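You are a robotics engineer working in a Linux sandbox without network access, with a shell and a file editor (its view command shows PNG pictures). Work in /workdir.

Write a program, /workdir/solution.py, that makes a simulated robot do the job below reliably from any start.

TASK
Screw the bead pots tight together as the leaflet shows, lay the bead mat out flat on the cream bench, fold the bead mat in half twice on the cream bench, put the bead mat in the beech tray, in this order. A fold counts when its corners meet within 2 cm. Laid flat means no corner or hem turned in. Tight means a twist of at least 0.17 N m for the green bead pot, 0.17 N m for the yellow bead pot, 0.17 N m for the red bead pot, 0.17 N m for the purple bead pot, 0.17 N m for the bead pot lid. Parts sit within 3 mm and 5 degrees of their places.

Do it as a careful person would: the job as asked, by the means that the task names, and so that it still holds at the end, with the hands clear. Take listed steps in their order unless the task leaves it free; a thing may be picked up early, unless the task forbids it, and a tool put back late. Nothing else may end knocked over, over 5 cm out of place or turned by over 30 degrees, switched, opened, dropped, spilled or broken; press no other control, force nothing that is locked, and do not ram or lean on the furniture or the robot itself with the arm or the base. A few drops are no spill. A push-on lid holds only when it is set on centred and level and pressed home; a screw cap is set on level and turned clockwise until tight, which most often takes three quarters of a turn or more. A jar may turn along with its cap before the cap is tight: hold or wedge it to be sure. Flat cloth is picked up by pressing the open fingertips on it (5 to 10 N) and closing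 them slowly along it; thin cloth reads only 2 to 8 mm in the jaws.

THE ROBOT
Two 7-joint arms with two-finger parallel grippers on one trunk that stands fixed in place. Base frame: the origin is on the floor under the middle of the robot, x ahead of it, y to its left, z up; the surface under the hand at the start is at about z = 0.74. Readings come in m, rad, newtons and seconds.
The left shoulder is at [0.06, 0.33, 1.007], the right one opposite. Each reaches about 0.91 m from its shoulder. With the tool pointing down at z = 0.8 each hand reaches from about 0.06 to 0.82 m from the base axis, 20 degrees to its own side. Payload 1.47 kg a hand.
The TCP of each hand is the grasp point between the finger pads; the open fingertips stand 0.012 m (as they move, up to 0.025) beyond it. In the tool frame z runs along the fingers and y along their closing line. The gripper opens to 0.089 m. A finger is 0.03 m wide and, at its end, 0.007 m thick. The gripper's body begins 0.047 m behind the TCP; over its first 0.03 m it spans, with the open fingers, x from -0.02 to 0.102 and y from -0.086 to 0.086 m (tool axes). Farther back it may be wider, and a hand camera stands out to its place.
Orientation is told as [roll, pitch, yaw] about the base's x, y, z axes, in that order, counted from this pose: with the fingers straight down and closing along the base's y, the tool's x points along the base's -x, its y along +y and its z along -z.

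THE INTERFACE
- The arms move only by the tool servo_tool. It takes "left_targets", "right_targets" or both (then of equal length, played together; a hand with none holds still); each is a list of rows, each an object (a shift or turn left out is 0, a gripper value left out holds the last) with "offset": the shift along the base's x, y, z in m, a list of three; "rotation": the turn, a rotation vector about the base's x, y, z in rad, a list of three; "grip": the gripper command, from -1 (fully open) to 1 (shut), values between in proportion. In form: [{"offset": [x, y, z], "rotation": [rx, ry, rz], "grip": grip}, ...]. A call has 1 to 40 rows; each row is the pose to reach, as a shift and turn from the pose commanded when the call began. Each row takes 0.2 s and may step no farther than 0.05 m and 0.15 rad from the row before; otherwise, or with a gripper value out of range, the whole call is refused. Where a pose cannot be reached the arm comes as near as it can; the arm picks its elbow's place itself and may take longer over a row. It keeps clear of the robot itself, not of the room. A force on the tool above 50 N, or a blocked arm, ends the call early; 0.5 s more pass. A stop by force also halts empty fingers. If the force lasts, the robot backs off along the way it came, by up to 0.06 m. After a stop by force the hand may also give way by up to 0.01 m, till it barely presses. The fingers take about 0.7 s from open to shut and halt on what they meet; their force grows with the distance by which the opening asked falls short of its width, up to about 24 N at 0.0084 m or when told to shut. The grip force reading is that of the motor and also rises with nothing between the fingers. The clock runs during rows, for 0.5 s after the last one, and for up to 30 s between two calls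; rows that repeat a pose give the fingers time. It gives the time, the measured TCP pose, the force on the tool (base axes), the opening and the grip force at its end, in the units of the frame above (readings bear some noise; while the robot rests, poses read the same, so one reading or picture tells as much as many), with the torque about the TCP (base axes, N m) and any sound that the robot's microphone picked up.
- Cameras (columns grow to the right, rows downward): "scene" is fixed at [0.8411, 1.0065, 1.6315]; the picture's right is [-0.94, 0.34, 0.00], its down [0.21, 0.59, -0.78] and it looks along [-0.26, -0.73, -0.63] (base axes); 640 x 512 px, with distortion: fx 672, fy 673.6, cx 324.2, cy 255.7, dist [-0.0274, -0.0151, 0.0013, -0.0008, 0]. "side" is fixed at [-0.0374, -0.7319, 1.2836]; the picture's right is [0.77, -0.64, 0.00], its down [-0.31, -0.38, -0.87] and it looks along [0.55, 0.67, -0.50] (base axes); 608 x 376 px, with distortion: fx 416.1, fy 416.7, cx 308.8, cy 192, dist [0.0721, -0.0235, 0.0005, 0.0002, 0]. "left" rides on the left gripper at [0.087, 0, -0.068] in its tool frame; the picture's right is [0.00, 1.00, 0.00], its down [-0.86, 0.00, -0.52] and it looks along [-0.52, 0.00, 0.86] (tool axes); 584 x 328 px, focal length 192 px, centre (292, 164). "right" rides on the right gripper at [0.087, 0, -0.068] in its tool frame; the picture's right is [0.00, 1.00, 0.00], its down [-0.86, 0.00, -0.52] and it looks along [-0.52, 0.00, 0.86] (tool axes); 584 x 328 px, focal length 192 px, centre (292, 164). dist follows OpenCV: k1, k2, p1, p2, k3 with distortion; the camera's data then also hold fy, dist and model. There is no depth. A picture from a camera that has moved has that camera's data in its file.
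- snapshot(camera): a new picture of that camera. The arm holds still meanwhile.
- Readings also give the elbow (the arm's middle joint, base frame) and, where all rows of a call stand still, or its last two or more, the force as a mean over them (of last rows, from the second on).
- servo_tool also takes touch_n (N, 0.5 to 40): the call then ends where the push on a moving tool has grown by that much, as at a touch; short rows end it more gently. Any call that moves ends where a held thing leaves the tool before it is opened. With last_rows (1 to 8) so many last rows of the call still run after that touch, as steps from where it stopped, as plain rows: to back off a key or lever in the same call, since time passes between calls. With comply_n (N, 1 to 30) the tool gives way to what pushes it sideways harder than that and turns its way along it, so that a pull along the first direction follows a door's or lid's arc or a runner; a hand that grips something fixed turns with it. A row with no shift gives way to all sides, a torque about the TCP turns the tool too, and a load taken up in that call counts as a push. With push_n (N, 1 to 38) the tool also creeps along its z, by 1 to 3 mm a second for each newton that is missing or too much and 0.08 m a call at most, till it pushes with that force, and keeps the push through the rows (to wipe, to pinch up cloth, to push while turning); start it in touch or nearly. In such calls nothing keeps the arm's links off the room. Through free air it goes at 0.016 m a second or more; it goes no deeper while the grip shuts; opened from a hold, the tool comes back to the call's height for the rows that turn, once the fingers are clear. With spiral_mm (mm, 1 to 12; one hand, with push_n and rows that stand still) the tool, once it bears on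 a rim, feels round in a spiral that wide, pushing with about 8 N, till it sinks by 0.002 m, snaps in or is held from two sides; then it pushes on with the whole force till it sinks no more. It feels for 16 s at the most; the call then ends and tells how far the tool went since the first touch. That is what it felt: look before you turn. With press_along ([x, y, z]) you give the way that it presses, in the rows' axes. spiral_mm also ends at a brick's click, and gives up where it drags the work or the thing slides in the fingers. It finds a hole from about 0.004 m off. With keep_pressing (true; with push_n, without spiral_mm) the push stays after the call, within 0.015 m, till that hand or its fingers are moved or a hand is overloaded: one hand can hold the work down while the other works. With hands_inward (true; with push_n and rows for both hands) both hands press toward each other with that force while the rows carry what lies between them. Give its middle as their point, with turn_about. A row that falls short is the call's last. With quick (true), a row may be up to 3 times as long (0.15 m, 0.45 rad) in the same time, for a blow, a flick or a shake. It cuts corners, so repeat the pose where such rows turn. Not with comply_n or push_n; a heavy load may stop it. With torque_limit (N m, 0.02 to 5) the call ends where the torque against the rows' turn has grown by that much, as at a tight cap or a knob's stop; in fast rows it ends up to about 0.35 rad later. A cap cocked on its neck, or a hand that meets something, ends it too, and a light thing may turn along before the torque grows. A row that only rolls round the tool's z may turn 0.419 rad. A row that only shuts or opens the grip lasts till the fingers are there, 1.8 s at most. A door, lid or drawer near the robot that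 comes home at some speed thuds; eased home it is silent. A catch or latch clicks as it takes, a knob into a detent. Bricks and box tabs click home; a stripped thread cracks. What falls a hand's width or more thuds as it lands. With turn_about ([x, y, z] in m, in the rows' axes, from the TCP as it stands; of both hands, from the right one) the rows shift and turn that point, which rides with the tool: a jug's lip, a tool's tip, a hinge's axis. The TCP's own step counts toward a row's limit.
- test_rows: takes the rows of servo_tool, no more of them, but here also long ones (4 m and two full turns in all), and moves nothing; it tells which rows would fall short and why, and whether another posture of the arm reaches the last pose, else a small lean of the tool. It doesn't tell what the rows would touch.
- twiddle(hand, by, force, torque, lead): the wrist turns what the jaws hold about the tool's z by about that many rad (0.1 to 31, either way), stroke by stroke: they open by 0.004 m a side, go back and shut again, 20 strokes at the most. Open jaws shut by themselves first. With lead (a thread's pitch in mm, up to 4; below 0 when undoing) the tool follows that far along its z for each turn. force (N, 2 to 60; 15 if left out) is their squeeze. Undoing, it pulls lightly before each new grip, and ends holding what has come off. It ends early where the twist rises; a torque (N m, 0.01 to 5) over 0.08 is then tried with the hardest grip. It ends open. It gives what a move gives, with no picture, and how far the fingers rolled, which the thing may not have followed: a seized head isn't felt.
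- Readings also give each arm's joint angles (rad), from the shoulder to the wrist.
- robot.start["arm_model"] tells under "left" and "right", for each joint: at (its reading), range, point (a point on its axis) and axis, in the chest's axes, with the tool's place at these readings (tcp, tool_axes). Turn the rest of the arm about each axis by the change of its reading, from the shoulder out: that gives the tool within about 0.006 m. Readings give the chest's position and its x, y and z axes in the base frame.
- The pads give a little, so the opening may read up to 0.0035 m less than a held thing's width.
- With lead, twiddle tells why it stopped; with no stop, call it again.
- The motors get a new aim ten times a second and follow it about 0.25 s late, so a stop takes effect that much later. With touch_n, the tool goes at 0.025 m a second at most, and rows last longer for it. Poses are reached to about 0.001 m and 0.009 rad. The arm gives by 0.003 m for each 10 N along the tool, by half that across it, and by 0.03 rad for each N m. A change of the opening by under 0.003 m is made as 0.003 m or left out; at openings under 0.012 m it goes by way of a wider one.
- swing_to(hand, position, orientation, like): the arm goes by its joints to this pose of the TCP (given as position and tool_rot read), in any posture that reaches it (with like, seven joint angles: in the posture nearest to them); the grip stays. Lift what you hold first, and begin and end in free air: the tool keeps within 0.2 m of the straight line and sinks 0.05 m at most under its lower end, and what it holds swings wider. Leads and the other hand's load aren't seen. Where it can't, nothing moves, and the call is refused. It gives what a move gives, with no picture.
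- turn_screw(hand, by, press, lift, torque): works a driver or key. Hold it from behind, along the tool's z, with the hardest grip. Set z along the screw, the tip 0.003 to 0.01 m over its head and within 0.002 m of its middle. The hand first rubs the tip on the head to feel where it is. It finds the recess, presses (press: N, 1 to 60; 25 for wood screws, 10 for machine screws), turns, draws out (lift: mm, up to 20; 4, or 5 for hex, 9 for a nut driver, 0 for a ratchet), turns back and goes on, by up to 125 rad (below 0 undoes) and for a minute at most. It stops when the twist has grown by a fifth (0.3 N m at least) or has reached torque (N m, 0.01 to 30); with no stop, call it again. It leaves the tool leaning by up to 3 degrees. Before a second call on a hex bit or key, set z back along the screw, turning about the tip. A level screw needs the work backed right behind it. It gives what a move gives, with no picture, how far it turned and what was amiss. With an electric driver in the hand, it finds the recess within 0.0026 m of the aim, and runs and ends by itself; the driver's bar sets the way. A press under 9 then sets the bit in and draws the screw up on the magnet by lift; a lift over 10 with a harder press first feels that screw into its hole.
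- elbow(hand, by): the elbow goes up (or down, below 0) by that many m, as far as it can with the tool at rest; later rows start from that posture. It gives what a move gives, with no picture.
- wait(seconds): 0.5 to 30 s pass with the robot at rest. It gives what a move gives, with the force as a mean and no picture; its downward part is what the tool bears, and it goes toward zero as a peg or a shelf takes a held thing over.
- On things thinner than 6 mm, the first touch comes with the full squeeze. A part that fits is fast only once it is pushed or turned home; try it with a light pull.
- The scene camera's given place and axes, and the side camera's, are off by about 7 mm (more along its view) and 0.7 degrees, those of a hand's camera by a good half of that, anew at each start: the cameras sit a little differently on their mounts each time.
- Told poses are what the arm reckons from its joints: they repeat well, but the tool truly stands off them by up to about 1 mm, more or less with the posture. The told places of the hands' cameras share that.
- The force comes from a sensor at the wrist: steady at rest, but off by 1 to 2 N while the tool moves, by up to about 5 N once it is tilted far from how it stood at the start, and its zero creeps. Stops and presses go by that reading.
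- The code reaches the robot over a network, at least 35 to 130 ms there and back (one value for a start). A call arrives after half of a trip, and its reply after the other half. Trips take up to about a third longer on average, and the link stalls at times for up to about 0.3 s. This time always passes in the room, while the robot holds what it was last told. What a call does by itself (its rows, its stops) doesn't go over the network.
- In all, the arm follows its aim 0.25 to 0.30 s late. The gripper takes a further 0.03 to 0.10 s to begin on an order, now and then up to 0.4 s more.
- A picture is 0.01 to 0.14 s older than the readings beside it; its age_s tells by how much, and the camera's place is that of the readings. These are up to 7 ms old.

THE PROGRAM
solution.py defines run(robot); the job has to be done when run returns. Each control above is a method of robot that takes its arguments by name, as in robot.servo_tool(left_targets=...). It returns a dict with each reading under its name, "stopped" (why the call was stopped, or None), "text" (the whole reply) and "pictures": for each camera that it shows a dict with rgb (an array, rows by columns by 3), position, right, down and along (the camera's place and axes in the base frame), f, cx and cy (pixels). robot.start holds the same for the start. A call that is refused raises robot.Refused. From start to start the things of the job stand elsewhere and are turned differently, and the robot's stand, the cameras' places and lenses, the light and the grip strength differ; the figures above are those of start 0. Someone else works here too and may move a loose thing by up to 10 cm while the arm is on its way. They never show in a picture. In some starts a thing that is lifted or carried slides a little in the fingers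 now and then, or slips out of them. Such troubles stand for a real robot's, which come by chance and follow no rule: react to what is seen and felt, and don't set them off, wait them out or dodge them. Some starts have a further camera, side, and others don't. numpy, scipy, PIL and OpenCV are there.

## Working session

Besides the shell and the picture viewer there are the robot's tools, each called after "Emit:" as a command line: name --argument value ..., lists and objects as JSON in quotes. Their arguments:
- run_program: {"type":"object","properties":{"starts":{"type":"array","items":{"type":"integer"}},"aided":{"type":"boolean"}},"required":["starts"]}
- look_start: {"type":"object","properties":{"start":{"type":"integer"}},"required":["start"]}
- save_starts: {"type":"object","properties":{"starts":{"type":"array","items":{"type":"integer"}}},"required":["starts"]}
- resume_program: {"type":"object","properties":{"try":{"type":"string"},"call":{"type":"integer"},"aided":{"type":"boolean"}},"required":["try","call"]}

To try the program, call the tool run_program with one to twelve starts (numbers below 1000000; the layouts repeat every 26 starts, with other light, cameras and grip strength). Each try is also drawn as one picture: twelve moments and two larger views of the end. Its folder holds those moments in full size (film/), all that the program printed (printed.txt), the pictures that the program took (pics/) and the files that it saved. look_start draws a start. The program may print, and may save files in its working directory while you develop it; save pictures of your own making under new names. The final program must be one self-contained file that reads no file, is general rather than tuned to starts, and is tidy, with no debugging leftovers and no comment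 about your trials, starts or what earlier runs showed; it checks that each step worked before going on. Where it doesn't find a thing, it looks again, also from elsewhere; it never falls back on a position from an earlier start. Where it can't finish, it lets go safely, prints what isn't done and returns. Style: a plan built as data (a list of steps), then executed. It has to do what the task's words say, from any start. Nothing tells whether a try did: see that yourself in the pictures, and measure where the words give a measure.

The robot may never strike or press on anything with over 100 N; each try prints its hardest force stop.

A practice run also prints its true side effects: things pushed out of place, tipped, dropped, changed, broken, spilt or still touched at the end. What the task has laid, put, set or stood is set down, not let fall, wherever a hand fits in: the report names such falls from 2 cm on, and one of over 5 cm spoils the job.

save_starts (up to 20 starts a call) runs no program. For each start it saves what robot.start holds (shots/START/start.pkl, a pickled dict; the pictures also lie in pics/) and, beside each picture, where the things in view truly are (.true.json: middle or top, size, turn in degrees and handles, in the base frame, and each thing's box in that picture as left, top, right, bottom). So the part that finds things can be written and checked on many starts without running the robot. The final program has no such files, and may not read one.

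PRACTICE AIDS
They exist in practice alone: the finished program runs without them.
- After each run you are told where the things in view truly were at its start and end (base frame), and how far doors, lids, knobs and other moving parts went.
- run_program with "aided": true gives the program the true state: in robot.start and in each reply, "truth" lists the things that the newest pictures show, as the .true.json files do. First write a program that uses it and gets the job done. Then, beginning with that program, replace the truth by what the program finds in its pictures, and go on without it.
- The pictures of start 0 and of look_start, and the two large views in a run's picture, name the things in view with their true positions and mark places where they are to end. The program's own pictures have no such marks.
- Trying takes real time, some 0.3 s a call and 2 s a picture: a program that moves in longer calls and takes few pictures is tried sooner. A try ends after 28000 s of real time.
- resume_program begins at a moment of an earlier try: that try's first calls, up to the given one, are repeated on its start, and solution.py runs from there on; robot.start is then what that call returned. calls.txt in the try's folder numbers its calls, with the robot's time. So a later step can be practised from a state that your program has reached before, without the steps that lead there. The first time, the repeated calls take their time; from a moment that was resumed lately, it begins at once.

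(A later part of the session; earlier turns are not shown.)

```bash
cd /workdir/dev && cat src/00_head.py src/10_motion.py src/30_find.py src/35_shape.py
```

```text
"""Screw the bead pots into a tower, lay the bead mat flat, fold it twice, put it in the tray."""
import contextlib
import itertools
import math
from dataclasses import dataclass, replace

import cv2
import numpy as np
from scipy import ndimage, optimize
from scipy.spatial.transform import Rotation

BENCH_Z = 0.74
SIDES = ("left", "right")
SHOULDER = {"left": np.array([0.06, 0.33, 1.007]), "right": np.array([0.06, -0.33, 1.007])}
OUTWARD = {"left": 1.0, "right": -1.0}
FULL_OPENING = 0.0888

BENCH_SIZE = np.array([0.60, 1.22])
LEAFLET_WIDTH, LEAFLET_DEPTH, LEAFLET_HEIGHT = 0.42, 0.195, 0.265
TRAY_SIZE, TRAY_HEIGHT, TRAY_FLOOR, TRAY_HUE = np.array([0.26, 0.23]), 0.025, 0.005, 58
MAT_LONG, MAT_SHORT, MAT_HUE = 0.35, 0.25, -105
POT_RADIUS, BEAD_RADIUS, BEAD_HEIGHT, POT_PITCH = 0.025, 0.021, 0.025, 0.026


@dataclass(frozen=True)
class Part:
    """A pot or the lid; hue and strength are those of its colour against the cream bench."""
    name: str
    hue: float
    strength: float
    height: float = 0.031


BLUE = Part("blue bead pot", -110, 0.60)
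LID = Part("bead pot lid", -103, 0.14, 0.013)
TOWER = (BLUE, Part("green bead pot", 178, 0.38), Part("yellow bead pot", 80, 0.55),
         Part("red bead pot", 20, 0.52), Part("purple bead pot", -64, 0.48), LID)


class Trouble(Exception):
    """A step could not be finished."""


class Setback(Trouble):
    """The mat slipped or came to lie badly, so that some of the work has to be done again."""


def unit(v):
    v = np.asarray(v, float)
    return v / max(np.linalg.norm(v), 1e-9)


def dist(a, b):
    return float(np.linalg.norm(np.asarray(a, float) - np.asarray(b, float)))


def heading(v):
    return math.atan2(v[1], v[0])


def toward(angle):
    return np.array([math.cos(angle), math.sin(angle)])


def wrap(angle):
    return (angle + math.pi) % math.tau - math.pi


def above(xy, height):
    """The point (or points) at a height over the bench."""
    xy = np.asarray(xy, float)[..., :2]
    return np.concatenate([xy, np.broadcast_to(BENCH_Z + np.asarray(height), xy.shape[:-1])[..., None]], -1)


# ---------------------------------------------------------------- moving the arms

TOOL_DOWN = np.diag([-1.0, 1.0, -1.0])
REACH_MARGIN = 0.012
USUAL_POSTURE = {"left": [1.3, -0.45, -0.9, 2.2, -0.4, 1.2, -2.55], "right": [1.2, -0.25, -0.7, 2.2, -0.2, 1.2, -2.55]}


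@dataclass(frozen=True)
class Pose:
    """A place of the TCP. Yaw is not wrapped; a positive pitch raises the hand's camera."""
    at: np.ndarray
    yaw: float
    pitch: float = 0.0
    width: float = None
    roll: float = 0.0

    @property
    def angles(self):
        return np.array([self.roll, self.pitch, self.yaw])

    @property
    def axes(self):
        return Rotation.from_euler("xyz", self.angles).as_matrix() @ TOOL_DOWN

    @property
    def height(self):
        return float(self.at[2] - BENCH_Z)

    def raised(self, by, **changes):
        return replace(self, at=self.at + (0.0, 0.0, by), **changes)

    def over(self, xy, height=None, **changes):
        return replace(self, at=above(xy, self.height if height is None else height), **changes)

    def steps_to(self, goal, step, turn):
        roll, _, yaw = goal.angles - self.angles
        steepest = max(abs(math.sin(pose.pitch)) for pose in (self, goal))
        angle = math.sqrt(dist(self.angles, goal.angles) ** 2 + 2 * abs(roll * yaw) * steepest)
        return max(1, math.ceil(dist(self.at, goal.at) / step), math.ceil(angle / turn))

    def blend(self, goal, count):
        """Evenly spaced poses on the way to the goal, which is the last of them."""
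        shares = np.arange(1, count + 1)[:, None] / count
        return [Pose(at, yaw, pitch, goal.width, roll) for at, (roll, pitch, yaw) in
                zip(self.at + shares * (goal.at - self.at), self.angles + shares * (goal.angles - self.angles))]


def tip_length(width):
    """How far the fingertips stand beyond the TCP at an opening."""
    return math.sqrt(0.055 ** 2 - (0.0355 - (FULL_OPENING - width) / 2) ** 2) - 0.030


def grip_value(width):
    return float(np.clip(1 - 2 * width / FULL_OPENING, -1, 1))


def spare_reach(side, at, along=(0.0, 0.0, -1.0)):
    """How much the arm could still stretch with the TCP at a point (or points) and the fingers along a line."""
    along = np.asarray(along)
    out = at - 0.247 * along - SHOULDER[side]
    across = out - (out * along).sum(-1, keepdims=True) * along
    across /= np.maximum(np.linalg.norm(across, axis=-1, keepdims=True), 1e-6)
    return 0.645 - np.linalg.norm(out - 0.076 * across, axis=-1)


def reaches(side, *poses, margin=REACH_MARGIN):
    return all(spare_reach(side, pose.at, pose.axes[:, 2]) > margin for pose in poses)


def leaned(side, pose, margin=REACH_MARGIN):
    """An upright pose, with the fingers leaning away from the shoulder as far as the reach demands."""
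    ahead = toward(bearing(side, pose.at) - pose.yaw)
    for lean in np.sin(np.arange(0.0, 1.1, 0.05)):
        roll = math.asin(lean * ahead[1])
        leaning = replace(pose, roll=roll, pitch=-math.asin(lean * ahead[0] / math.cos(roll)))
        if reaches(side, leaning, margin=margin):
            break
    return leaning


def bearing(side, xy):
    return heading(np.asarray(xy)[:2] - SHOULDER[side][:2])


def yaw_range(side, xy):
    """The yaws that the wrist takes with ease over a place, lowest first."""
    ahead = bearing(side, xy)
    ends = ahead + OUTWARD[side] * np.array([0.0, 5.5])
    return float(ends.min()), float(ends.max())


def yaws_like(side, xy, yaw, period=math.tau):
    low, high = yaw_range(side, xy)
    first = low + (yaw - low) % period
    return [float(y) for y in np.arange(first, high + 1e-9, period)]


class Arms:
    """The robot's controls in terms of absolute poses."""

    def __init__(self, robot):
        self.robot = robot
        self.now = robot.start

    def call(self, control, **arguments):
        """Runs a control; returns why it ended early, if it did."""
        self.now = getattr(self.robot, control)(**arguments)
        return self.now["stopped"] or ("out of reach" if "out of reach" in self.now["text"] else None)

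    def read(self, side, name):
        return np.array(self.now[f"{side}_{name}"], float)

    def at(self, side):
        return self.read(side, "position")

    def opening(self, side):
        return float(self.read(side, "opening"))

    def axes(self, side):
        return Rotation.from_euler("xyz", self.read(side, "tool_rot")).as_matrix() @ TOOL_DOWN

    def pose(self, side):
        roll, pitch, yaw = self.read(side, "tool_rot")
        rough = OUTWARD[side] * (self.read(side, "joint angles")[6] + math.pi)
        return Pose(self.at(side), rough + wrap(yaw - rough), pitch, None, roll)

    def sampled(self, paths, step):
        """The paths of one or both hands, cut into rows of equal count."""
        last = {side: self.pose(side) for side in paths}
        rows = {side: [] for side in paths}
        for leg in zip(*paths.values()):
            goals = dict(zip(paths, leg))
            count = max(last[side].steps_to(goal, step, 0.135) for side, goal in goals.items())
            for side, goal in goals.items():
                rows[side] += last[side].blend(goal, count)
            last = goals
        return rows

    def follow(self, paths, step=0.04, settle=0, **options):
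        """Moves through lists of poses, {side: [pose, ...]}; returns why it stopped early, if so."""
        rows = {side: poses + poses[-1:] * settle for side, poses in self.sampled(paths, step).items()}
        origin = {side: (self.at(side), self.axes(side)) for side in rows}
        while any(rows.values()):
            count = min(self.rows_in_call(poses, origin[side][1]) for side, poses in rows.items())
            targets = {f"{side}_targets": [self.row(pose, *origin[side]) for pose in poses[:count]]
                       for side, poses in rows.items()}
            stopped = self.call("servo_tool", **targets, **options)
            origin = {side: (poses[count - 1].at, poses[count - 1].axes) for side, poses in rows.items()}
            rows = {side: poses[count:] for side, poses in rows.items()}
            if stopped:
                return stopped
        return None

    @staticmethod
    def rows_in_call(poses, axes):
        turns = [Rotation.from_matrix(pose.axes @ axes.T).magnitude() for pose in poses[:40]]
        return next((i for i, turn in enumerate(turns) if turn > 2.95), len(turns))

    @staticmethod
    def row(pose, at, axes):
        row = {"offset": (pose.at - at).tolist(),
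               "rotation": Rotation.from_matrix(pose.axes @ axes.T).as_rotvec().tolist()}
        if pose.width is not None:
            row["grip"] = grip_value(pose.width)
        return row

    def persist(self, paths, step, settle=0, upright=True):
        """Follows paths; where an arm falls short it goes on with its fingers leaning farther, and at last unturned."""
        for margin in (REACH_MARGIN, 0.035, 0.06, 0.08):
            leader = next(iter(paths))
            stations = [self.at(leader), *(pose.at for pose in paths[leader])]
            stopped = self.follow({side: [leaned(side, pose, margin) if upright else pose for pose in poses]
                                   for side, poses in paths.items()}, step, settle)
            if stopped != "out of reach":
                return stopped
            if all(dist(self.at(side), poses[-1].at) < 0.012 for side, poses in paths.items()):
                return None
            leg = np.argmin([dist(a, self.at(leader)) + dist(self.at(leader), b) - dist(a, b)
                             for a, b in zip(stations, stations[1:])])
            paths = {side: [replace(pose, yaw=self.pose(side).yaw) if margin > REACH_MARGIN else pose
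                            for pose in poses[leg:]] for side, poses in paths.items()}
        return stopped

    def go(self, side, *poses, **options):
        return self.follow({side: list(poses)}, **options)

    def go_exactly(self, side, pose, step=0.02):
        stopped = self.go(side, pose, step=step, settle=1)
        if not stopped and dist(self.at(side), pose.at) > 0.0005:
            stopped = self.go(side, pose, settle=1)
        return stopped

    def rows(self, side, rows, **options):
        return self.call("servo_tool", **{f"{side}_targets": rows}, **options)

    def grip(self, side, width):
        self.rows(side, [{"grip": grip_value(width)}])
        return self.opening(side)

    def roll(self, angles, step=0.4, settle=0, **options):
        """Turns upright tools on the spot, {side: angle}, anticlockwise from above if positive."""
        count = max(1, math.ceil(max(map(abs, angles.values())) / step))
        shares = np.minimum(np.arange(1, count + settle + 1) / count, 1)
        return self.call("servo_tool", **{f"{side}_targets": [{"rotation": [0, 0, angle * share]} for share in shares]
                                          for side, angle in angles.items()}, **options)

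    def weigh(self, side):
        """The downward pull on a hand at rest."""
        self.rows(side, [{}] * 4)
        return -float(self.read(side, "ft_force")[2])

    def awkward(self, side):
        """Whether the arm stands mirrored or with its elbow locked straight."""
        joints = self.read(side, "joint angles")
        return joints[3] < 0.25 or abs(wrap(joints[0] - USUAL_POSTURE[side][0])) > 1.9

    def raise_elbow(self, side):
        """Lifts the elbow if it has sagged to one side of the line from the shoulder to the hand."""
        ahead = toward(bearing(side, self.at(side) - 0.247 * self.axes(side)[:, 2]))
        elbow = self.read(side, "elbow") - SHOULDER[side]
        if abs(ahead[0] * elbow[1] - ahead[1] * elbow[0]) > 0.14:
            note("   elbow", side, self.read(side, "elbow"), self.read(side, "joint angles"))  # dev
            self.call("elbow", hand=side, by=max(0.28 - elbow[2], 0.02))
            note("   elbow", side, self.read(side, "elbow"), self.read(side, "joint angles"))  # dev

    def resettle(self, side, at):
        self.call("swing_to", hand=side, position=list(at), orientation=[0.0, 0.0, 0.0], like=USUAL_POSTURE[side])

    def ease(self, side):
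        """Takes a push back, so that the arm no longer springs."""
        for _ in range(3):
            if self.read(side, "ft_force")[2] > 2.5:
                self.rows(side, [{}] * 3, push_n=1)


# ---------------------------------------------------------------- finding things

@dataclass(frozen=True)
class Box:
    """A rectangle on the bench plane; the first of its sizes runs along its yaw."""
    centre: np.ndarray
    size: np.ndarray
    yaw: float = 0.0

    def local(self, xy):
        return (np.asarray(xy)[..., :2] - self.centre) @ np.array([toward(self.yaw), toward(self.yaw + math.pi / 2)]).T

    def outside(self, xy):
        """The distance from the rim, below zero within."""
        over = np.abs(self.local(xy)) - self.size / 2
        return np.linalg.norm(np.maximum(over, 0), axis=-1) + np.minimum(over.max(-1), 0)

    def place(self, local):
        return self.centre + np.asarray(local) @ np.array([toward(self.yaw), toward(self.yaw + math.pi / 2)])

    @property
    def corners(self):
        return self.place(np.array([(1, 1), (-1, 1), (-1, -1), (1, -1)]) * self.size / 2)

    @property
    def low(self):
        return self.centre - self.size / 2

    @property
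    def high(self):
        return self.centre + self.size / 2


def fused(views, grid, image, height=0.0):
    """The mean over the views of image(view) on the grid, and how many views see each cell."""
    points = above(grid.points, height)
    seen = [view.sample(view.clear, points) for view in views]
    total = sum(view.sample(image(view), points) * weight for view, weight in zip(views, seen))
    return total / np.maximum(sum(seen), 1e-3), sum(seen)


def fit_box(grid, evidence, size, yaws, depth=np.inf):
    """The rectangle with most evidence just inside its rim and least just outside, judged up to a depth."""
    offsets = Grid.around((0, 0), math.ceil((np.linalg.norm(size) / 2 + 0.05) / grid.cell) * grid.cell
                          + grid.cell / 4, grid.cell).points + grid.cell / 4
    best = None, -np.inf
    for yaw in yaws:
        box = Box(np.zeros(2), size, yaw)
        rim, judged = box.outside(offsets), box.local(offsets)[..., 0] + size[0] / 2 < depth
        kernel = (np.clip(-rim / grid.cell, -1, 1) * (np.abs(rim) < 0.04) * judged).astype(np.float32)
        centre, score = grid.best(cv2.filter2D(evidence.astype(np.float32), -1, kernel / np.abs(kernel).sum(),
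                                               borderType=cv2.BORDER_CONSTANT))
        if score > best[1]:
            best = Box(centre, size, float(yaw)), score
    return best


def find_bench(views):
    grid = Grid((0.05, -1.25), (1.15, 1.35), 0.005)
    share, seen = fused(views, grid, View.bare_bench)
    bench, score = fit_box(grid, (2 * share - 1) * np.minimum(seen, 1), BENCH_SIZE, [0.0])
    return bench if score > 0.25 else None


def find_leaflet(views, bench):
    grid = Grid(bench.low + (0.25, 0.0), bench.high + (0.05, 0.0), 0.004)
    paper, seen = fused(views, grid, lambda view: (1 - view.bare_bench()) * (np.abs(view.smooth_chroma(2.5)) < 0.24))
    evidence = (2 * paper - 1) * np.minimum(seen, 1) * (bench.outside(grid.points) < -0.02)
    leaflet, score = fit_box(grid, evidence, np.array([LEAFLET_DEPTH, LEAFLET_WIDTH]),
                             np.radians(np.arange(-4, 5, 1.0)), depth=0.08)
    return leaflet if score > 0.25 else None


def leaflet_corners(leaflet):
    """The corners of the wedge that the leaning leaflet takes up."""
    grown = replace(leaflet, size=leaflet.size + 0.012).corners
    return np.concatenate([above(grown, 0.0), above(grown[[0, 3]] - 0.03 * toward(leaflet.yaw), LEAFLET_HEIGHT)])


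def can_corners(xy, height):
    rim = xy + POT_RADIUS * np.array([toward(angle) for angle in np.arange(8) * math.tau / 8])
    return np.concatenate([above(rim, 0.0), above(rim, height)])


def find_tray(views, bench, last=None):
    """The tray; if its last place is given, exactly, from views that were taken above it."""
    if last is None:
        grid, height, yaws = Grid(bench.low, bench.high, 0.004), TRAY_HEIGHT * 0.7, np.radians(np.arange(-90, 90, 2))
    else:
        grid, height, yaws = Grid.around(last.centre, 0.3, 0.002), TRAY_HEIGHT, last.yaw + np.radians(np.arange(-20, 21))
    share, seen = fused(views, grid, lambda view: view.tint(TRAY_HUE, 0.3), height)
    evidence = (2 * share - 1) * np.minimum(seen, 1) * (bench.outside(grid.points) < -0.01)
    tray, score = fit_box(grid, evidence, TRAY_SIZE, yaws)
    return tray if score > 0.4 else None


def mat_share(view):
    return view.tint(MAT_HUE, 0.5)


def levels(stack, foot=0.0):
    """The parts of a stack with the heights of their feet, the topmost first."""
    return [(part, foot + POT_PITCH * level) for level, part in enumerate(stack)][::-1]


def top_response(view, part, grid, foot):
    """How much each cell looks like the middle of a part's top, and whether the view shows the cell."""
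    points = above(grid.points, foot + min(part.height, 0.02))
    seen = view.sample(view.clear, points)

    def contrast(image, weight, inner, outer):
        values = view.sample(image, points) * weight
        middle, ring = (grid.ring_mean(values, *span) / np.maximum(grid.ring_mean(weight, *span), 0.05)
                        for span in ((0, 0.018), (inner, outer)))
        return middle, ring

    if part is LID:
        bluer, lighter, pale = view.whiteness()
        pale = view.sample(pale, points)
        gains = [np.subtract(*contrast(image, pale, 0.032, 0.042)) for image in (bluer, lighter + 0.3 * bluer)]
        response = np.clip(np.minimum(*gains), 0, 1) * grid.ring_mean(pale, 0, 0.02) ** 2
    else:
        middle, ring = contrast(view.tint(part.hue, part.strength), seen, 0.042, 0.052)
        response = middle - ring
        if part is BLUE:
            beads = grid.ring_mean(view.sample(view.dots(), above(grid.points, foot + BEAD_HEIGHT)), 0, 0.015)
            beads = np.clip((beads - 0.008) / 0.02, 0, 1)
            response = (middle - (1 - 0.7 * beads) * ring) * (0.55 + 0.45 * beads)
    nearness = (0.35 / np.linalg.norm(points - view.origin, axis=-1)) ** 2
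    return response, np.clip(5 * grid.ring_mean(seen, 0, 0.025) - 4, 0, 1) * nearness


def wall_response(view, part, grid, foot):
    """How much the wall of a pot inside a tower would show that pot's colour, for a tower on each cell."""
    facing = view.origin[:2] - grid.points
    wall = grid.points + POT_RADIUS * facing / np.linalg.norm(facing, axis=-1, keepdims=True)
    tint = cv2.GaussianBlur(view.tint(part.hue, 0.3 * part.strength) * view.clear, (0, 0), 1.0)
    return np.clip(1.6 * grid.ring_mean(view.sample(tint, above(wall, foot + 0.006)), 0, 0.008), 0, 1)


def spot(views, stack, grid, allowed=True):
    """The rough place of a part, or of a tower of parts, by all views together, and how sure it is."""
    (top, foot), *lower = levels(stack)
    total = weights = 0.0
    for view in views:
        response, weight = top_response(view, top, grid, foot)
        walls = [wall_response(view, part, grid, foot) for part, foot in lower[:3]]
        total = total + weight * (2 * response + sum(walls)) / (2 + len(walls))
        weights = weights + weight
    return grid.best(total / np.maximum(weights, 0.4) * allowed)


class Outline:
    """The clearest edges in a view of a part, or of the top of a tower, as points about its axis."""

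    def __init__(self, view, stack, guess, foot=0.0):
        self.view, self.guess = view, np.asarray(guess, float)
        near = heading(view.origin[:2] - guess) + np.linspace(-1.5, 1.5, 32)
        (top, foot), *lower = levels(stack, foot)
        if top is LID:
            arcs = [(top, np.linspace(0, math.tau, 56, endpoint=False), POT_RADIUS - 0.0003, foot + top.height, 1.0),
                    (top, near[4:-4], POT_RADIUS, foot, 0.7)]
        else:
            arcs = [(top, near, POT_RADIUS, foot, 1.0), (top, near[2:-2], BEAD_RADIUS, foot + top.height, 0.45),
                    (top, near[2:-2] + math.pi, BEAD_RADIUS, foot + BEAD_HEIGHT, 0.6)]
        arcs += [(part, near, POT_RADIUS, foot, 0.6) for part, foot in lower[:1]]
        rows = np.array([(*(radius * toward(a)), z, *toward(a), 0.0, weight, TOWER.index(part))
                         for part, angles, radius, z, weight in arcs for a in angles])
        self.points, self.weights = rows[:, :3], rows[:, 6]
        self.parts = [(rows[:, 7] == TOWER.index(part), self.images(part)) for part in stack[-2:]]
        rim = above(guess, 0.0) + self.points
        normals = view.pixels(rim + 0.001 * rows[:, 3:6]) - view.pixels(rim)
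        self.normals = normals / np.linalg.norm(normals, axis=-1, keepdims=True)

    def images(self, part):
        if part is LID:
            return [cv2.GaussianBlur(image, (0, 0), 0.7) for image in (self.view.light, self.view.whiteness()[0])]
        return [self.view.tint(part.hue, part.strength * 1.3)]

    def steps(self, pixels):
        """How much like the edge that belongs there each pixel looks, and whether it is in sight."""
        inner, outer = pixels - 1.3 * self.normals, pixels + 1.3 * self.normals
        likeness = np.zeros(pixels.shape[:-1])
        for own, images in self.parts:
            steps = [View.at_pixels(image, inner[..., own, :]) - View.at_pixels(image, outer[..., own, :])
                     for image in images]
            likeness[..., own] = (0.6 * np.tanh(steps[0] / 0.4) if len(steps) == 1 else
                                  0.6 * np.tanh(np.abs(steps[0]) / 0.12) + 0.2 * np.tanh(steps[1] / 0.5) - 0.1)
        return likeness, View.at_pixels(self.view.clear, outer)

    def fit(self, reach=0.012):
        """The place of the axis, and the outline's contrast there."""
        xy, contrast = self.guess, 0.0
        for span, cell in ((reach, 0.001), (0.00125, 0.00025)):
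            grid = Grid.around(xy, span + cell / 4, cell)
            steps, seen = self.steps(self.view.pixels(above(grid.points, 0.0)[:, :, None] + self.points))
            seen = seen * self.weights
            xy, contrast = grid.best((steps * seen).sum(-1) / np.maximum(seen.sum(-1), 0.7 * self.weights.sum()))
        return xy, contrast

    def stretches(self, xy):
        """Where the edge runs, stretch by stretch: points about the axis, their pixels and the edge's normals."""
        pixels = self.view.pixels(above(xy, 0.0) + self.points)
        shifts = np.linspace(-1, 1, 41) * (1.0 + 0.05 * np.ptp(pixels[:, 0]))
        steps, seen = self.steps(pixels + shifts[:, None, None] * self.normals)
        steps = ndimage.gaussian_filter(steps * (seen > 0.99).all(0), (1.5, 1.5), mode="nearest")
        best = steps.argmax(0)
        good = (self.weights == 1) & (steps.max(0) > 0.17) & (best > 0) & (best < len(shifts) - 1)
        good &= np.arange(len(good)) % 4 == 1
        return self.points[good], (pixels + shifts[best, None] * self.normals)[good], self.normals[good]


@dataclass(frozen=True)
class Sighting:
    """The outline, in one view, of a landmark: a part for as long as it stays in one place."""
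    view: View
    landmark: int
    xy: np.ndarray
    points: np.ndarray
    pixels: np.ndarray
    normals: np.ndarray


def calibrate(cameras, sightings):
    """Fits the cameras' mounts and the landmarks to all sightings; returns the landmarks' places."""
    landmarks = {sighting.landmark: sighting.xy for sighting in sightings}
    spread = np.tile([0.004, 0.004, 0.008, 0.007, 0.007, 0.007], len(cameras))
    tables = {}
    for s in sightings:
        tables.setdefault(s.view.camera, []).extend(
            (list(landmarks).index(s.landmark), point - s.view.origin, s.view.frame, pixel, normal)
            for point, pixel, normal in zip(s.points, s.pixels, s.normals))
    tables = {camera: [np.array(column) for column in zip(*rows)] for camera, rows in tables.items() if rows}

    def errors(values):
        mounts = dict(zip(cameras, (values[:spread.size] * spread).reshape(-1, 6)))
        places = above(values[spread.size:].reshape(-1, 2), 0.0)
        misses = [((camera.pixels(np.einsum("nij,nj->ni", frames, places[index] + points), mounts[camera]) - pixels)
                   * normals).sum(-1) / 0.6 for camera, (index, points, frames, pixels, normals) in tables.items()]
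        return np.concatenate([*misses, values[:spread.size], (values - first)[spread.size:] / 0.01])

    first = np.concatenate([np.concatenate([camera.mount for camera in cameras]) / spread, *landmarks.values()])
    scale = np.concatenate([np.ones(spread.size), np.full(2 * len(landmarks), 0.002)])
    values = optimize.least_squares(errors, first, x_scale=scale, loss="soft_l1", max_nfev=25).x
    for camera, mount in zip(cameras, (values[:spread.size] * spread).reshape(-1, 6)):
        camera.mount = mount
    return dict(zip(landmarks, values[spread.size:].reshape(-1, 2)))


# ---------------------------------------------------------------- the mat's outline

@dataclass(frozen=True)
class Tip:
    """A corner of the mat's outline, with the two ways in which the outline leaves it."""
    xy: np.ndarray
    arms: np.ndarray

    @property
    def inward(self):
        return unit(self.arms.sum(0))

    @property
    def angle(self):
        return math.acos(np.clip(self.arms[0] @ self.arms[1], -1, 1))

    def arms_toward(self, xy):
        """The arms, that one first which points more nearly at a place."""
        return self.arms[np.argsort(-self.arms @ (xy - self.xy))]


class Shape:
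    """The mat's outline on the bench, from the cells that it covers in every view."""

    def __init__(self, views, grid, height=0.002):
        points = above(grid.points, height)
        share = np.min([np.where(view.sample(view.clear, points) > 0.99, view.sample(mat_share(view), points), np.inf)
                        for view in views], axis=0)
        self.grid, self.unseen = grid, np.isinf(share)
        covered = cv2.GaussianBlur(np.where(self.unseen, 0, share).astype(np.float32), (0, 0), 0.7) > 0.5
        self.mask = ndimage.binary_fill_holes(largest_patch(covered))
        self.share = self.mask.sum() * grid.cell ** 2 / (MAT_LONG * MAT_SHORT)
        contours = cv2.findContours(self.mask.astype(np.uint8), cv2.RETR_EXTERNAL, cv2.CHAIN_APPROX_NONE)[0]
        self.rim = grid.place(contours[0][:, 0, ::-1]) if contours else np.zeros((1, 2))

    @property
    def found(self):
        return self.share > 0.1

    @property
    def whole(self):
        """Whether the views show the mat and all of its rim."""
        return self.found and (ndimage.binary_dilation(self.mask, iterations=2) & self.unseen).sum() < 12

    @property
    def centre(self):
        return self.grid.points[self.mask].mean(0)

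    @property
    def box(self):
        """The least rectangle about the outline; its longer side comes first and points to the left."""
        centre, size, degrees = cv2.minAreaRect(self.rim.astype(np.float32))
        return Box(np.array(centre), np.sort(size)[::-1], math.radians(degrees + 90 * (size[1] > size[0])) % math.pi)

    @property
    def corners(self):
        """The outermost points toward the box's corners: near left, near right, far right and far left."""
        local = self.box.local(self.rim)
        return self.rim[[np.argmax(local @ signs) for signs in ((1, 1), (-1, 1), (-1, -1), (1, -1))]]

    @property
    def lacks(self):
        """By how much the sides are shorter than the mat's: near, right, far and left."""
        return np.tile((MAT_LONG, MAT_SHORT), 2) - np.linalg.norm(self.corners - np.roll(self.corners, -1, 0), axis=1)

    @property
    def dents(self):
        """How far the outline strays from the straight lines between its corners."""
        quad = self.corners.astype(np.float32)
        return max(abs(cv2.pointPolygonTest(quad, tuple(point), True)) for point in self.rim)

    @property
    def blunt(self):
        """Which of the corners are not sharp, as one is that is turned in."""
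        sharp = self.tips(widest=1.95)
        return np.array([not any(dist(tip.xy, corner) < 0.01 for tip in sharp) for corner in self.corners])

    def tips(self, span=0.03, widest=2.3):
        """The outline's corners, the sharpest first."""
        count = round(span / self.grid.cell / 1.1)
        ahead, behind = (np.roll(self.rim, shift, 0) - self.rim for shift in (-count, count))
        angles = (np.arctan2(*behind.T[::-1]) - np.arctan2(*ahead.T[::-1])) % math.tau
        if cv2.contourArea(self.rim.astype(np.float32), oriented=True) < 0:
            angles = math.tau - angles
        angles = ndimage.gaussian_filter1d(angles, 1.0, mode="wrap")
        sharpest = (angles == ndimage.minimum_filter1d(angles, 2 * count - 1, mode="wrap")) & (angles < widest)
        return [Tip(self.rim[i], np.array([unit(ahead[i]), unit(behind[i])]))
                for i in sorted(np.flatnonzero(sharpest), key=lambda i: angles[i])]


def largest_patch(mask):
    labels, count = ndimage.label(mask)
    return labels == 1 + np.argmax(np.bincount(labels.ravel(), minlength=2)[1:]) if count else mask
```

```bash
cd /workdir/dev && cat src/40_scene.py | head -130; cat devlog.py; cat mo.py
```

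```text
# ---------------------------------------------------------------- room to move

# Balls that cover a hand, in tool axes: x, y, z, radius, and the share of the opening that adds to y.
HAND_BALLS = np.array(
    [(x, sign * y, z, radius, sign * 0.5) for sign in (1, -1) for x, y, z, radius in (
        (0.009, 0.005, 0.016, 0.006), (-0.009, 0.005, 0.016, 0.006), (0.008, 0.007, 0.002, 0.009),
        (-0.008, 0.007, 0.002, 0.009), (0.0, 0.014, -0.022, 0.018), (0.0, 0.026, -0.048, 0.020))]
    + [(x, y, -0.072, 0.026, 0.0) for x in (0.04, 0.078) for y in (-0.02, 0.02)]
    + [(0.0, y, -0.075, 0.028, 0.0) for y in (-0.04, 0.0, 0.04)]
    + [(-0.032, y, -0.098, 0.024, 0.0) for y in (-0.015, 0.015)]
    + [(0.0, 0.0, z, 0.047, 0.0) for z in (-0.135, -0.17, -0.21, -0.25)])
MARGIN = 0.014
MAT_HEIGHT = 0.065


def hand_balls(poses, width, hang=0.0):
    """Balls (x, y, z, radius) that cover a hand at each pose, with a round load that hangs so far under it."""
    at = np.array([pose.at for pose in poses])[:, None]
    axes = Rotation.from_euler("xyz", [pose.angles for pose in poses]).as_matrix() @ TOOL_DOWN
    centres = at + (HAND_BALLS[:, :3] + np.outer(HAND_BALLS[:, 4], (0, width, 0))) @ axes.transpose(0, 2, 1)
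    radii = HAND_BALLS[:, 3]
    if hang:
        rims = np.array([(*(POT_RADIUS * toward(angle)), -depth) for angle in np.arange(10) * math.tau / 10
                         for depth in np.arange(hang, 0.0, -0.03)])
        centres, radii = np.concatenate([centres, at + rims], 1), np.concatenate([radii, np.full(len(rims), 0.001)])
    return np.concatenate([centres, np.broadcast_to(radii[:, None], (*centres.shape[:2], 1))], -1)


def apart(balls, others):
    """The gap between each ball of one set and each of another."""
    return np.linalg.norm(balls[..., None, :3] - others[:, :3], axis=-1) - balls[..., 3:] - others[:, 3]


def prism_gap(aside, over):
    """The distance from an upright solid, given that from its side and that from its top."""
    return np.hypot(np.maximum(aside, 0), np.maximum(over, 0)) + np.minimum(np.maximum(aside, over), 0)


class Scene:
    """What is known of the things on the bench. The tower is listed under its lowest part."""

    def __init__(self, bench, leaflet, tray):
        self.bench, self.leaflet, self.tray = bench, leaflet, tray
        self.grid = Grid(bench.low, bench.high, 0.005)
        self.from_mat = np.ones(self.grid.points.shape[:2])
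        self.mat_at = bench.centre - (0.1, 0.0)
        self.places = {}
        self.stack = [BLUE]

    def note_mat(self, covered):
        if covered.any():
            self.from_mat = ndimage.distance_transform_edt(~covered) * self.grid.cell
            self.mat_at = self.grid.points[covered].mean(0)

    def stack_of(self, part):
        return self.stack if part is BLUE else [part]

    def top_of(self, part):
        """The topmost part of what stands in this part's place, and the height of its foot."""
        return levels(self.stack_of(part))[0]

    def height(self, part):
        top, foot = self.top_of(part)
        return foot + top.height

    def gap(self, balls, ignore=None):
        """Each ball's distance from the nearest hard thing."""
        xy, height = balls[..., :2], balls[..., 2] - BENCH_Z
        depth, across = np.moveaxis(self.leaflet.local(xy), -1, 0)
        face = 0.86 * (0.6 * height - depth - LEAFLET_DEPTH / 2)
        gaps = [prism_gap(prism_gap(np.abs(across) - LEAFLET_WIDTH / 2, face), height - LEAFLET_HEIGHT),
                prism_gap(self.tray.outside(xy), height - TRAY_HEIGHT)]
        gaps += [prism_gap(np.linalg.norm(xy - place, axis=-1) - POT_RADIUS, height - self.height(part))
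                 for part, place in self.places.items() if part is not ignore]
        return np.min(gaps, axis=0) - balls[..., 3]

    def mat_gap(self, balls):
        aside = self.grid.value(self.from_mat, np.clip(balls[..., :2], self.grid.low, self.grid.points[-1, -1]))
        return prism_gap(aside, balls[..., 2] - BENCH_Z - MAT_HEIGHT) - balls[..., 3]

    def room(self, xy, ignore=None):
        """How far a place is from other things and from the bench's edge."""
        low = np.concatenate([above(xy, 0.0), np.zeros((*xy.shape[:-1], 1))], -1)
        return np.min([self.gap(low, ignore), self.mat_gap(low), -self.bench.outside(xy)], axis=0)


def ways(start, goal):
    """Lists of poses that lead from one pose to another: straight, or level by way of one point."""
    yield [goal]
    rings = [end.at[:2] + radius * toward(angle) for end, radius in ((goal, 0.11), (goal, 0.17), (start, 0.13))
             for angle in np.arange(10) * math.tau / 10]
    for level in (0.0, 0.035, 0.065, 0.11, 0.17, 0.23):
        level += min(start.height, goal.height)
        first, second = max(level, start.height), max(level, goal.height)
        for via in (start.at[:2], goal.at[:2], *rings):
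            for turned in (goal, start):
                yield [start.over(start.at, first), turned.over(via, first), turned.over(via, second),
                       goal.over(goal.at, second), goal]


def way_cost(start, way, loaded):
    """Its length; with a load, the stretches count more the higher they run."""
    return sum((dist(a.at, b.at) + 0.03 * dist(a.angles, b.angles)) * (1 + loaded * 12 * (a.height + b.height))
               for a, b in zip([start, *way], way))


def route(scene, side, start, goal, width, hang, other):
    """The cheapest way that keeps clear of the things and of the balls of the other hand, or None."""
    def gaps(poses):
        balls = hand_balls(poses, width, hang)
        return np.stack([scene.gap(balls).min(1), scene.mat_gap(balls).min(1), apart(balls, other).min((1, 2)) - 0.02])

    ends = gaps([start, goal])
    for way in sorted(ways(start, goal), key=lambda way: way_cost(start, way, bool(hang))):
        if not all(pose.at[0] > 0.2 and reaches(side, pose) for pose in way[1:-1]):
            continue
        poses = [pose for a, b in zip([start, *way], way) for pose in a.blend(b, a.steps_to(b, 0.015, 0.2))]
        away = np.array([[dist(pose.at, end.at) for pose in poses] for end in (start, goal)])
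        needed = np.minimum(MARGIN, (ends[:, :, None] + 0.15 * np.maximum(away - 0.04, 0)).min(1) - 0.002)
        if (gaps(poses) >= needed).all():
            return way
    return None


import time, traceback, pickle, sys
np.set_printoptions(precision=4, suppress=True, linewidth=200)
DEV = {"truth": {}, "t": 0.0, "n": 0, "robot": None, "f": None, "pic": 0}
def note(*a):
    if DEV["f"] is None: DEV["f"] = open("log.txt", "w")
    print(f"[{DEV['n']} {DEV['t']:.0f}s]", *[round(x, 4) if isinstance(x, float) else x for x in a], file=DEV["f"], flush=True)
def off(part, xy):
    t = DEV["truth"].get(part.name)
    return None if t is None or xy is None else ("err", ((np.array(xy) - t["centre"][:2]) * 1000).round(1).tolist())
def state():
    if "truth" not in DEV["robot"].start: return ""
    DEV["robot"].snapshot(camera="left"); DEV["robot"].snapshot(camera="right")
    T = [DEV["truth"].get(p.name) for p in TOWER]; b = T[0]
    on = [t for t in T if t and dist(t["centre"][:2], b["centre"][:2]) < .03]
    return (f"B{[round(v * 1000) for v in np.subtract(b['centre'], (0, 0, .74))]}/{b['tilt']:.0f} ".replace(", ", ",") +
            " ".join(f"{(u['centre'][2] - l['centre'][2]) * 1000:.0f}:{(l['yaw'] - u['yaw']) % 360:.0f}" for l, u in zip(on, on[1:])) +
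            f" top{((np.array(on[-1]['centre']) - b['centre'])[:2] * 1000).round().astype(int).tolist()}/{on[-1]['tilt']:.0f}")
class Proxy:
    def __init__(self, robot): self.r = robot; self.start = robot.start; self.Refused = robot.Refused; self.keep(robot.start)
    def keep(self, r):
        for t in r.get("truth", []):
            if "centre" in t: DEV["truth"][t["name"]] = t
        DEV["t"] = r.get("time_s", DEV["t"])
    def __getattr__(self, name):
        def f(**k):
            if DEV["t"] > DEV.get("cap", 1150): raise RuntimeError("dev time cap")
            r = getattr(self.r, name)(**k); DEV["n"] += 1; self.keep(r)
            if r.get("stopped") and "force on the tool changed" not in r["stopped"] and "torque" not in r["stopped"] or "out of reach" in r["text"]:
                note("  !", name, r.get("stopped"), [l for l in r["text"].splitlines() if "out of reach" in l])
            for l in r["text"].splitlines():
                if "sound" in l.lower() or "heard" in l.lower(): note("  ~", l)
            return r
        return f
_run = run
def run(robot):
    DEV["robot"] = Proxy(robot)
    try: MAIN(DEV["robot"])
    except Exception:
        note(traceback.format_exc()[-400:]); print(traceback.format_exc().splitlines()[-1])
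    DEV["cap"] = 1e9
    note("END", state(), mat_state(), "GAP", gaps(), "cpu", time.process_time())
MAIN = _run
def mat_truth():
    t = DEV["truth"].get("bead mat")
    return None if t is None else np.array(t["own_corners"]) - (0, 0, .74)
def mat_state(fresh=False):
    if "truth" not in DEV["robot"].start: return ""
    if fresh: DEV["robot"].snapshot(camera="scene")
    t = DEV["truth"].get("bead mat"); c = mat_truth()
    d = lambda i, j: round(dist(c[i], c[j]) * 1000)
    return f"open {t['lies_open']} top {round((t['top_z'] - .74) * 1000)} d01,23,03,12,02,13 {[d(0,1), d(2,3), d(0,3), d(1,2), d(0,2), d(1,3)]} " + str((c * 1000).round().astype(int).tolist()).replace(" ", "")
def show(worker, views, shape, tag=None):
    c = shape.centre if shape.found else np.array([.45, 0]); g = Grid.around(c, (.18, .24), .0012)
    im = np.dstack([fused(views[:1], g, lambda v: v.rgb[..., k])[0] for k in range(3)]); seen = views[0].sample(views[0].clear, above(g.points, 0.)) > .9
    im[~seen] = np.dstack([fused(views, g, lambda v: v.rgb[..., k])[0] for k in range(3)])[~seen]
    im = np.ascontiguousarray((255 * (im / 255).clip(0, 1) ** .75).astype(np.uint8)); px = lambda p: tuple(((np.array(p)[:2] - g.low) / g.cell)[::-1].round().astype(int).tolist())
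    for p in shape.rim[::4]: cv2.circle(im, px(p), 0, (255, 255, 255), -1)
    for t in shape.tips(): cv2.circle(im, px(t.xy), 5, (0, 0, 0), 1)
    if mat_truth() is not None:
        for q, col in zip(mat_truth(), [(255, 0, 0), (0, 255, 0), (255, 255, 0), (255, 0, 255)]): cv2.circle(im, px(q), 2, col, -1)
    cv2.imwrite(f"m{DEV['n']:03d}.png", im[::-1, ::-1, ::-1])
    g = Grid.around(c, (.2, .3), .002); P = above(g.points, .002)
    np.savez_compressed(f"o{DEV['n']:03d}.npz", low=g.low, truth=mat_truth() if mat_truth() is not None else np.zeros((4, 3)), origins=[v.origin for v in views],
        maps=[np.where(v.sample(v.clear, P) > .99, np.clip(v.sample(mat_share(v), P), 0, 2) * 100, 255).astype(np.uint8) for v in views])
    note("mat", "area", round(shape.share, 3), shape.whole, mat_state())
def bare_worker(robot):
    """a worker for resumed experiments: the scene from the truth"""
    class R: pass
    start = dict(robot.start); start["pictures"] = {s: robot.snapshot(camera=s)["pictures"][s] for s in SIDES}; robot.start = start
    w = Worker(robot); r = robot.snapshot(camera="scene"); T = {t["name"] + "/top" * ("top" in t): t for t in r["truth"]}
    T.update(DEV["truth"]); T.setdefault("beech tray", {"centre": [.418, -.386], "yaw": -90})
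    b = Box(np.array(T["cream bench/top"]["top"][:2]), BENCH_SIZE); t = T["beech tray"]
    w.scene = Scene(b, Box(np.array([b.low[0] + .388 + LEAFLET_DEPTH / 2, b.centre[1]]), np.array([LEAFLET_DEPTH, LEAFLET_WIDTH])),
                    Box(np.array(t["centre"][:2]), TRAY_SIZE, math.radians(t["yaw"] + 90)))
    if BLUE.name in T and LID.name in T and dist(T[BLUE.name]["centre"][:2], T[LID.name]["centre"][:2]) < .02:
        w.scene.stack = list(TOWER); w.scene.places[BLUE] = np.array(T[BLUE.name]["centre"][:2])
    w.scene.mat_at = np.array(T['bead mat']['centre'][:2])
    return w
def show_notch(view, notch):
    g2 = Grid.around(notch, (.09, .12), .0006); L = view.sample(view.light, above(g2.points, .003))
    im = np.clip(128 + (ndimage.gaussian_filter(L, 1) - ndimage.gaussian_filter(L, 8)) * 1200, 0, 255).astype(np.uint8)
    cv2.imwrite(f"m{DEV['n']:03d}.png", np.dstack([im] * 3)[::-1, ::-1])
def gaps():
    c = mat_truth()
    if c is None: return None
    D = [[dist(a, b) for b in c] for a in c]
    return round(1000 * (max(D[0][3], D[1][2]) if D[0][1] > .25 and D[2][3] > .25 else np.max(D)))
def closeup(w, side):
    v = w.arms.robot.snapshot(camera=side)["pictures"][side]["rgb"]
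    cv2.imwrite(f"m{DEV['n']:03d}.png", cv2.resize(np.ascontiguousarray(v[60:300, 152:432]), None, fx=1.5, fy=1.5, interpolation=cv2.INTER_CUBIC)[..., ::-1]); note("closeup", mat_state())
def name_layers(*places):
    c = mat_truth()
    if c is not None: DEV["order"] = [int(np.argmin(np.linalg.norm(c[:, :2] - p, axis=1))) for p in places]
def layer_corners():
    c = mat_truth()
    return None if c is None or "order" not in DEV else c[DEV["order"]]
def layers(fresh=False):
    """offsets of the layers' corners in mm (x, y, z): after one fold top minus bottom at each end, after two against the lowest"""
    if fresh and "truth" in DEV["robot"].start: DEV["robot"].snapshot(camera="scene")
    c = layer_corners()
    if c is None: return ""
    mm = lambda v: str((v * 1000).round().astype(int).tolist()).replace(" ", "")
    return "L" + mm(c[1] - c[0]) + "R" + mm(c[2] - c[3]) + (mm(c[[0, 3]]) if fresh else "") if dist(c[0], c[3]) > .25 else "Q" + mm(c[1:] - c[0])
def keep_views(w, tag, views, floor):
    c = layer_corners()
    pickle.dump(dict(views=[(v.rgb.astype(np.uint8), v.origin, v.frame, v.camera.focal, v.camera.centre, v.camera.lens, v.camera.mount.copy(), v.camera.bench_chroma) for v in views],
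                     corners=c, floor=floor, tray=(w.scene.tray.centre, w.scene.tray.yaw)), open(f"v{DEV['n']:03d}_{tag}.pkl", "wb"))
def true_flanks(w):
    if "truth" not in DEV["robot"].start: return ""
    DEV["robot"].snapshot(camera="scene"); c = layer_corners()[:, :2]; across = unit(c[1] + c[2] - c[0] - c[3])
    return [round(1000 * float((2 * w.arms.at(s)[:2] - c[i] - c[j]) @ across)) for s, i, j in (("left", 0, 1), ("right", 3, 2))]
import cv2, numpy as np, sys
# mo.py RUN scale start:n,n,n ...
run, scale = sys.argv[1], float(sys.argv[2]); out=[]
for a in sys.argv[3:]:
    s, ns = a.split(':')
    out.append(np.hstack([cv2.putText(cv2.resize(cv2.imread(f'/workdir/runs/{run}_start{s}/m{int(n):03d}.png'),(int(400*scale),int(300*scale)),interpolation=cv2.INTER_AREA),f'{s}:{n}',(2,12),0,.4,(0,0,0),1) for n in ns.split(',')]))
w=max(o.shape[1] for o in out)
cv2.imwrite('/workdir/view/s.png', np.vstack([np.pad(o,((0,0),(0,w-o.shape[1]),(0,0))) for o in out]))
```

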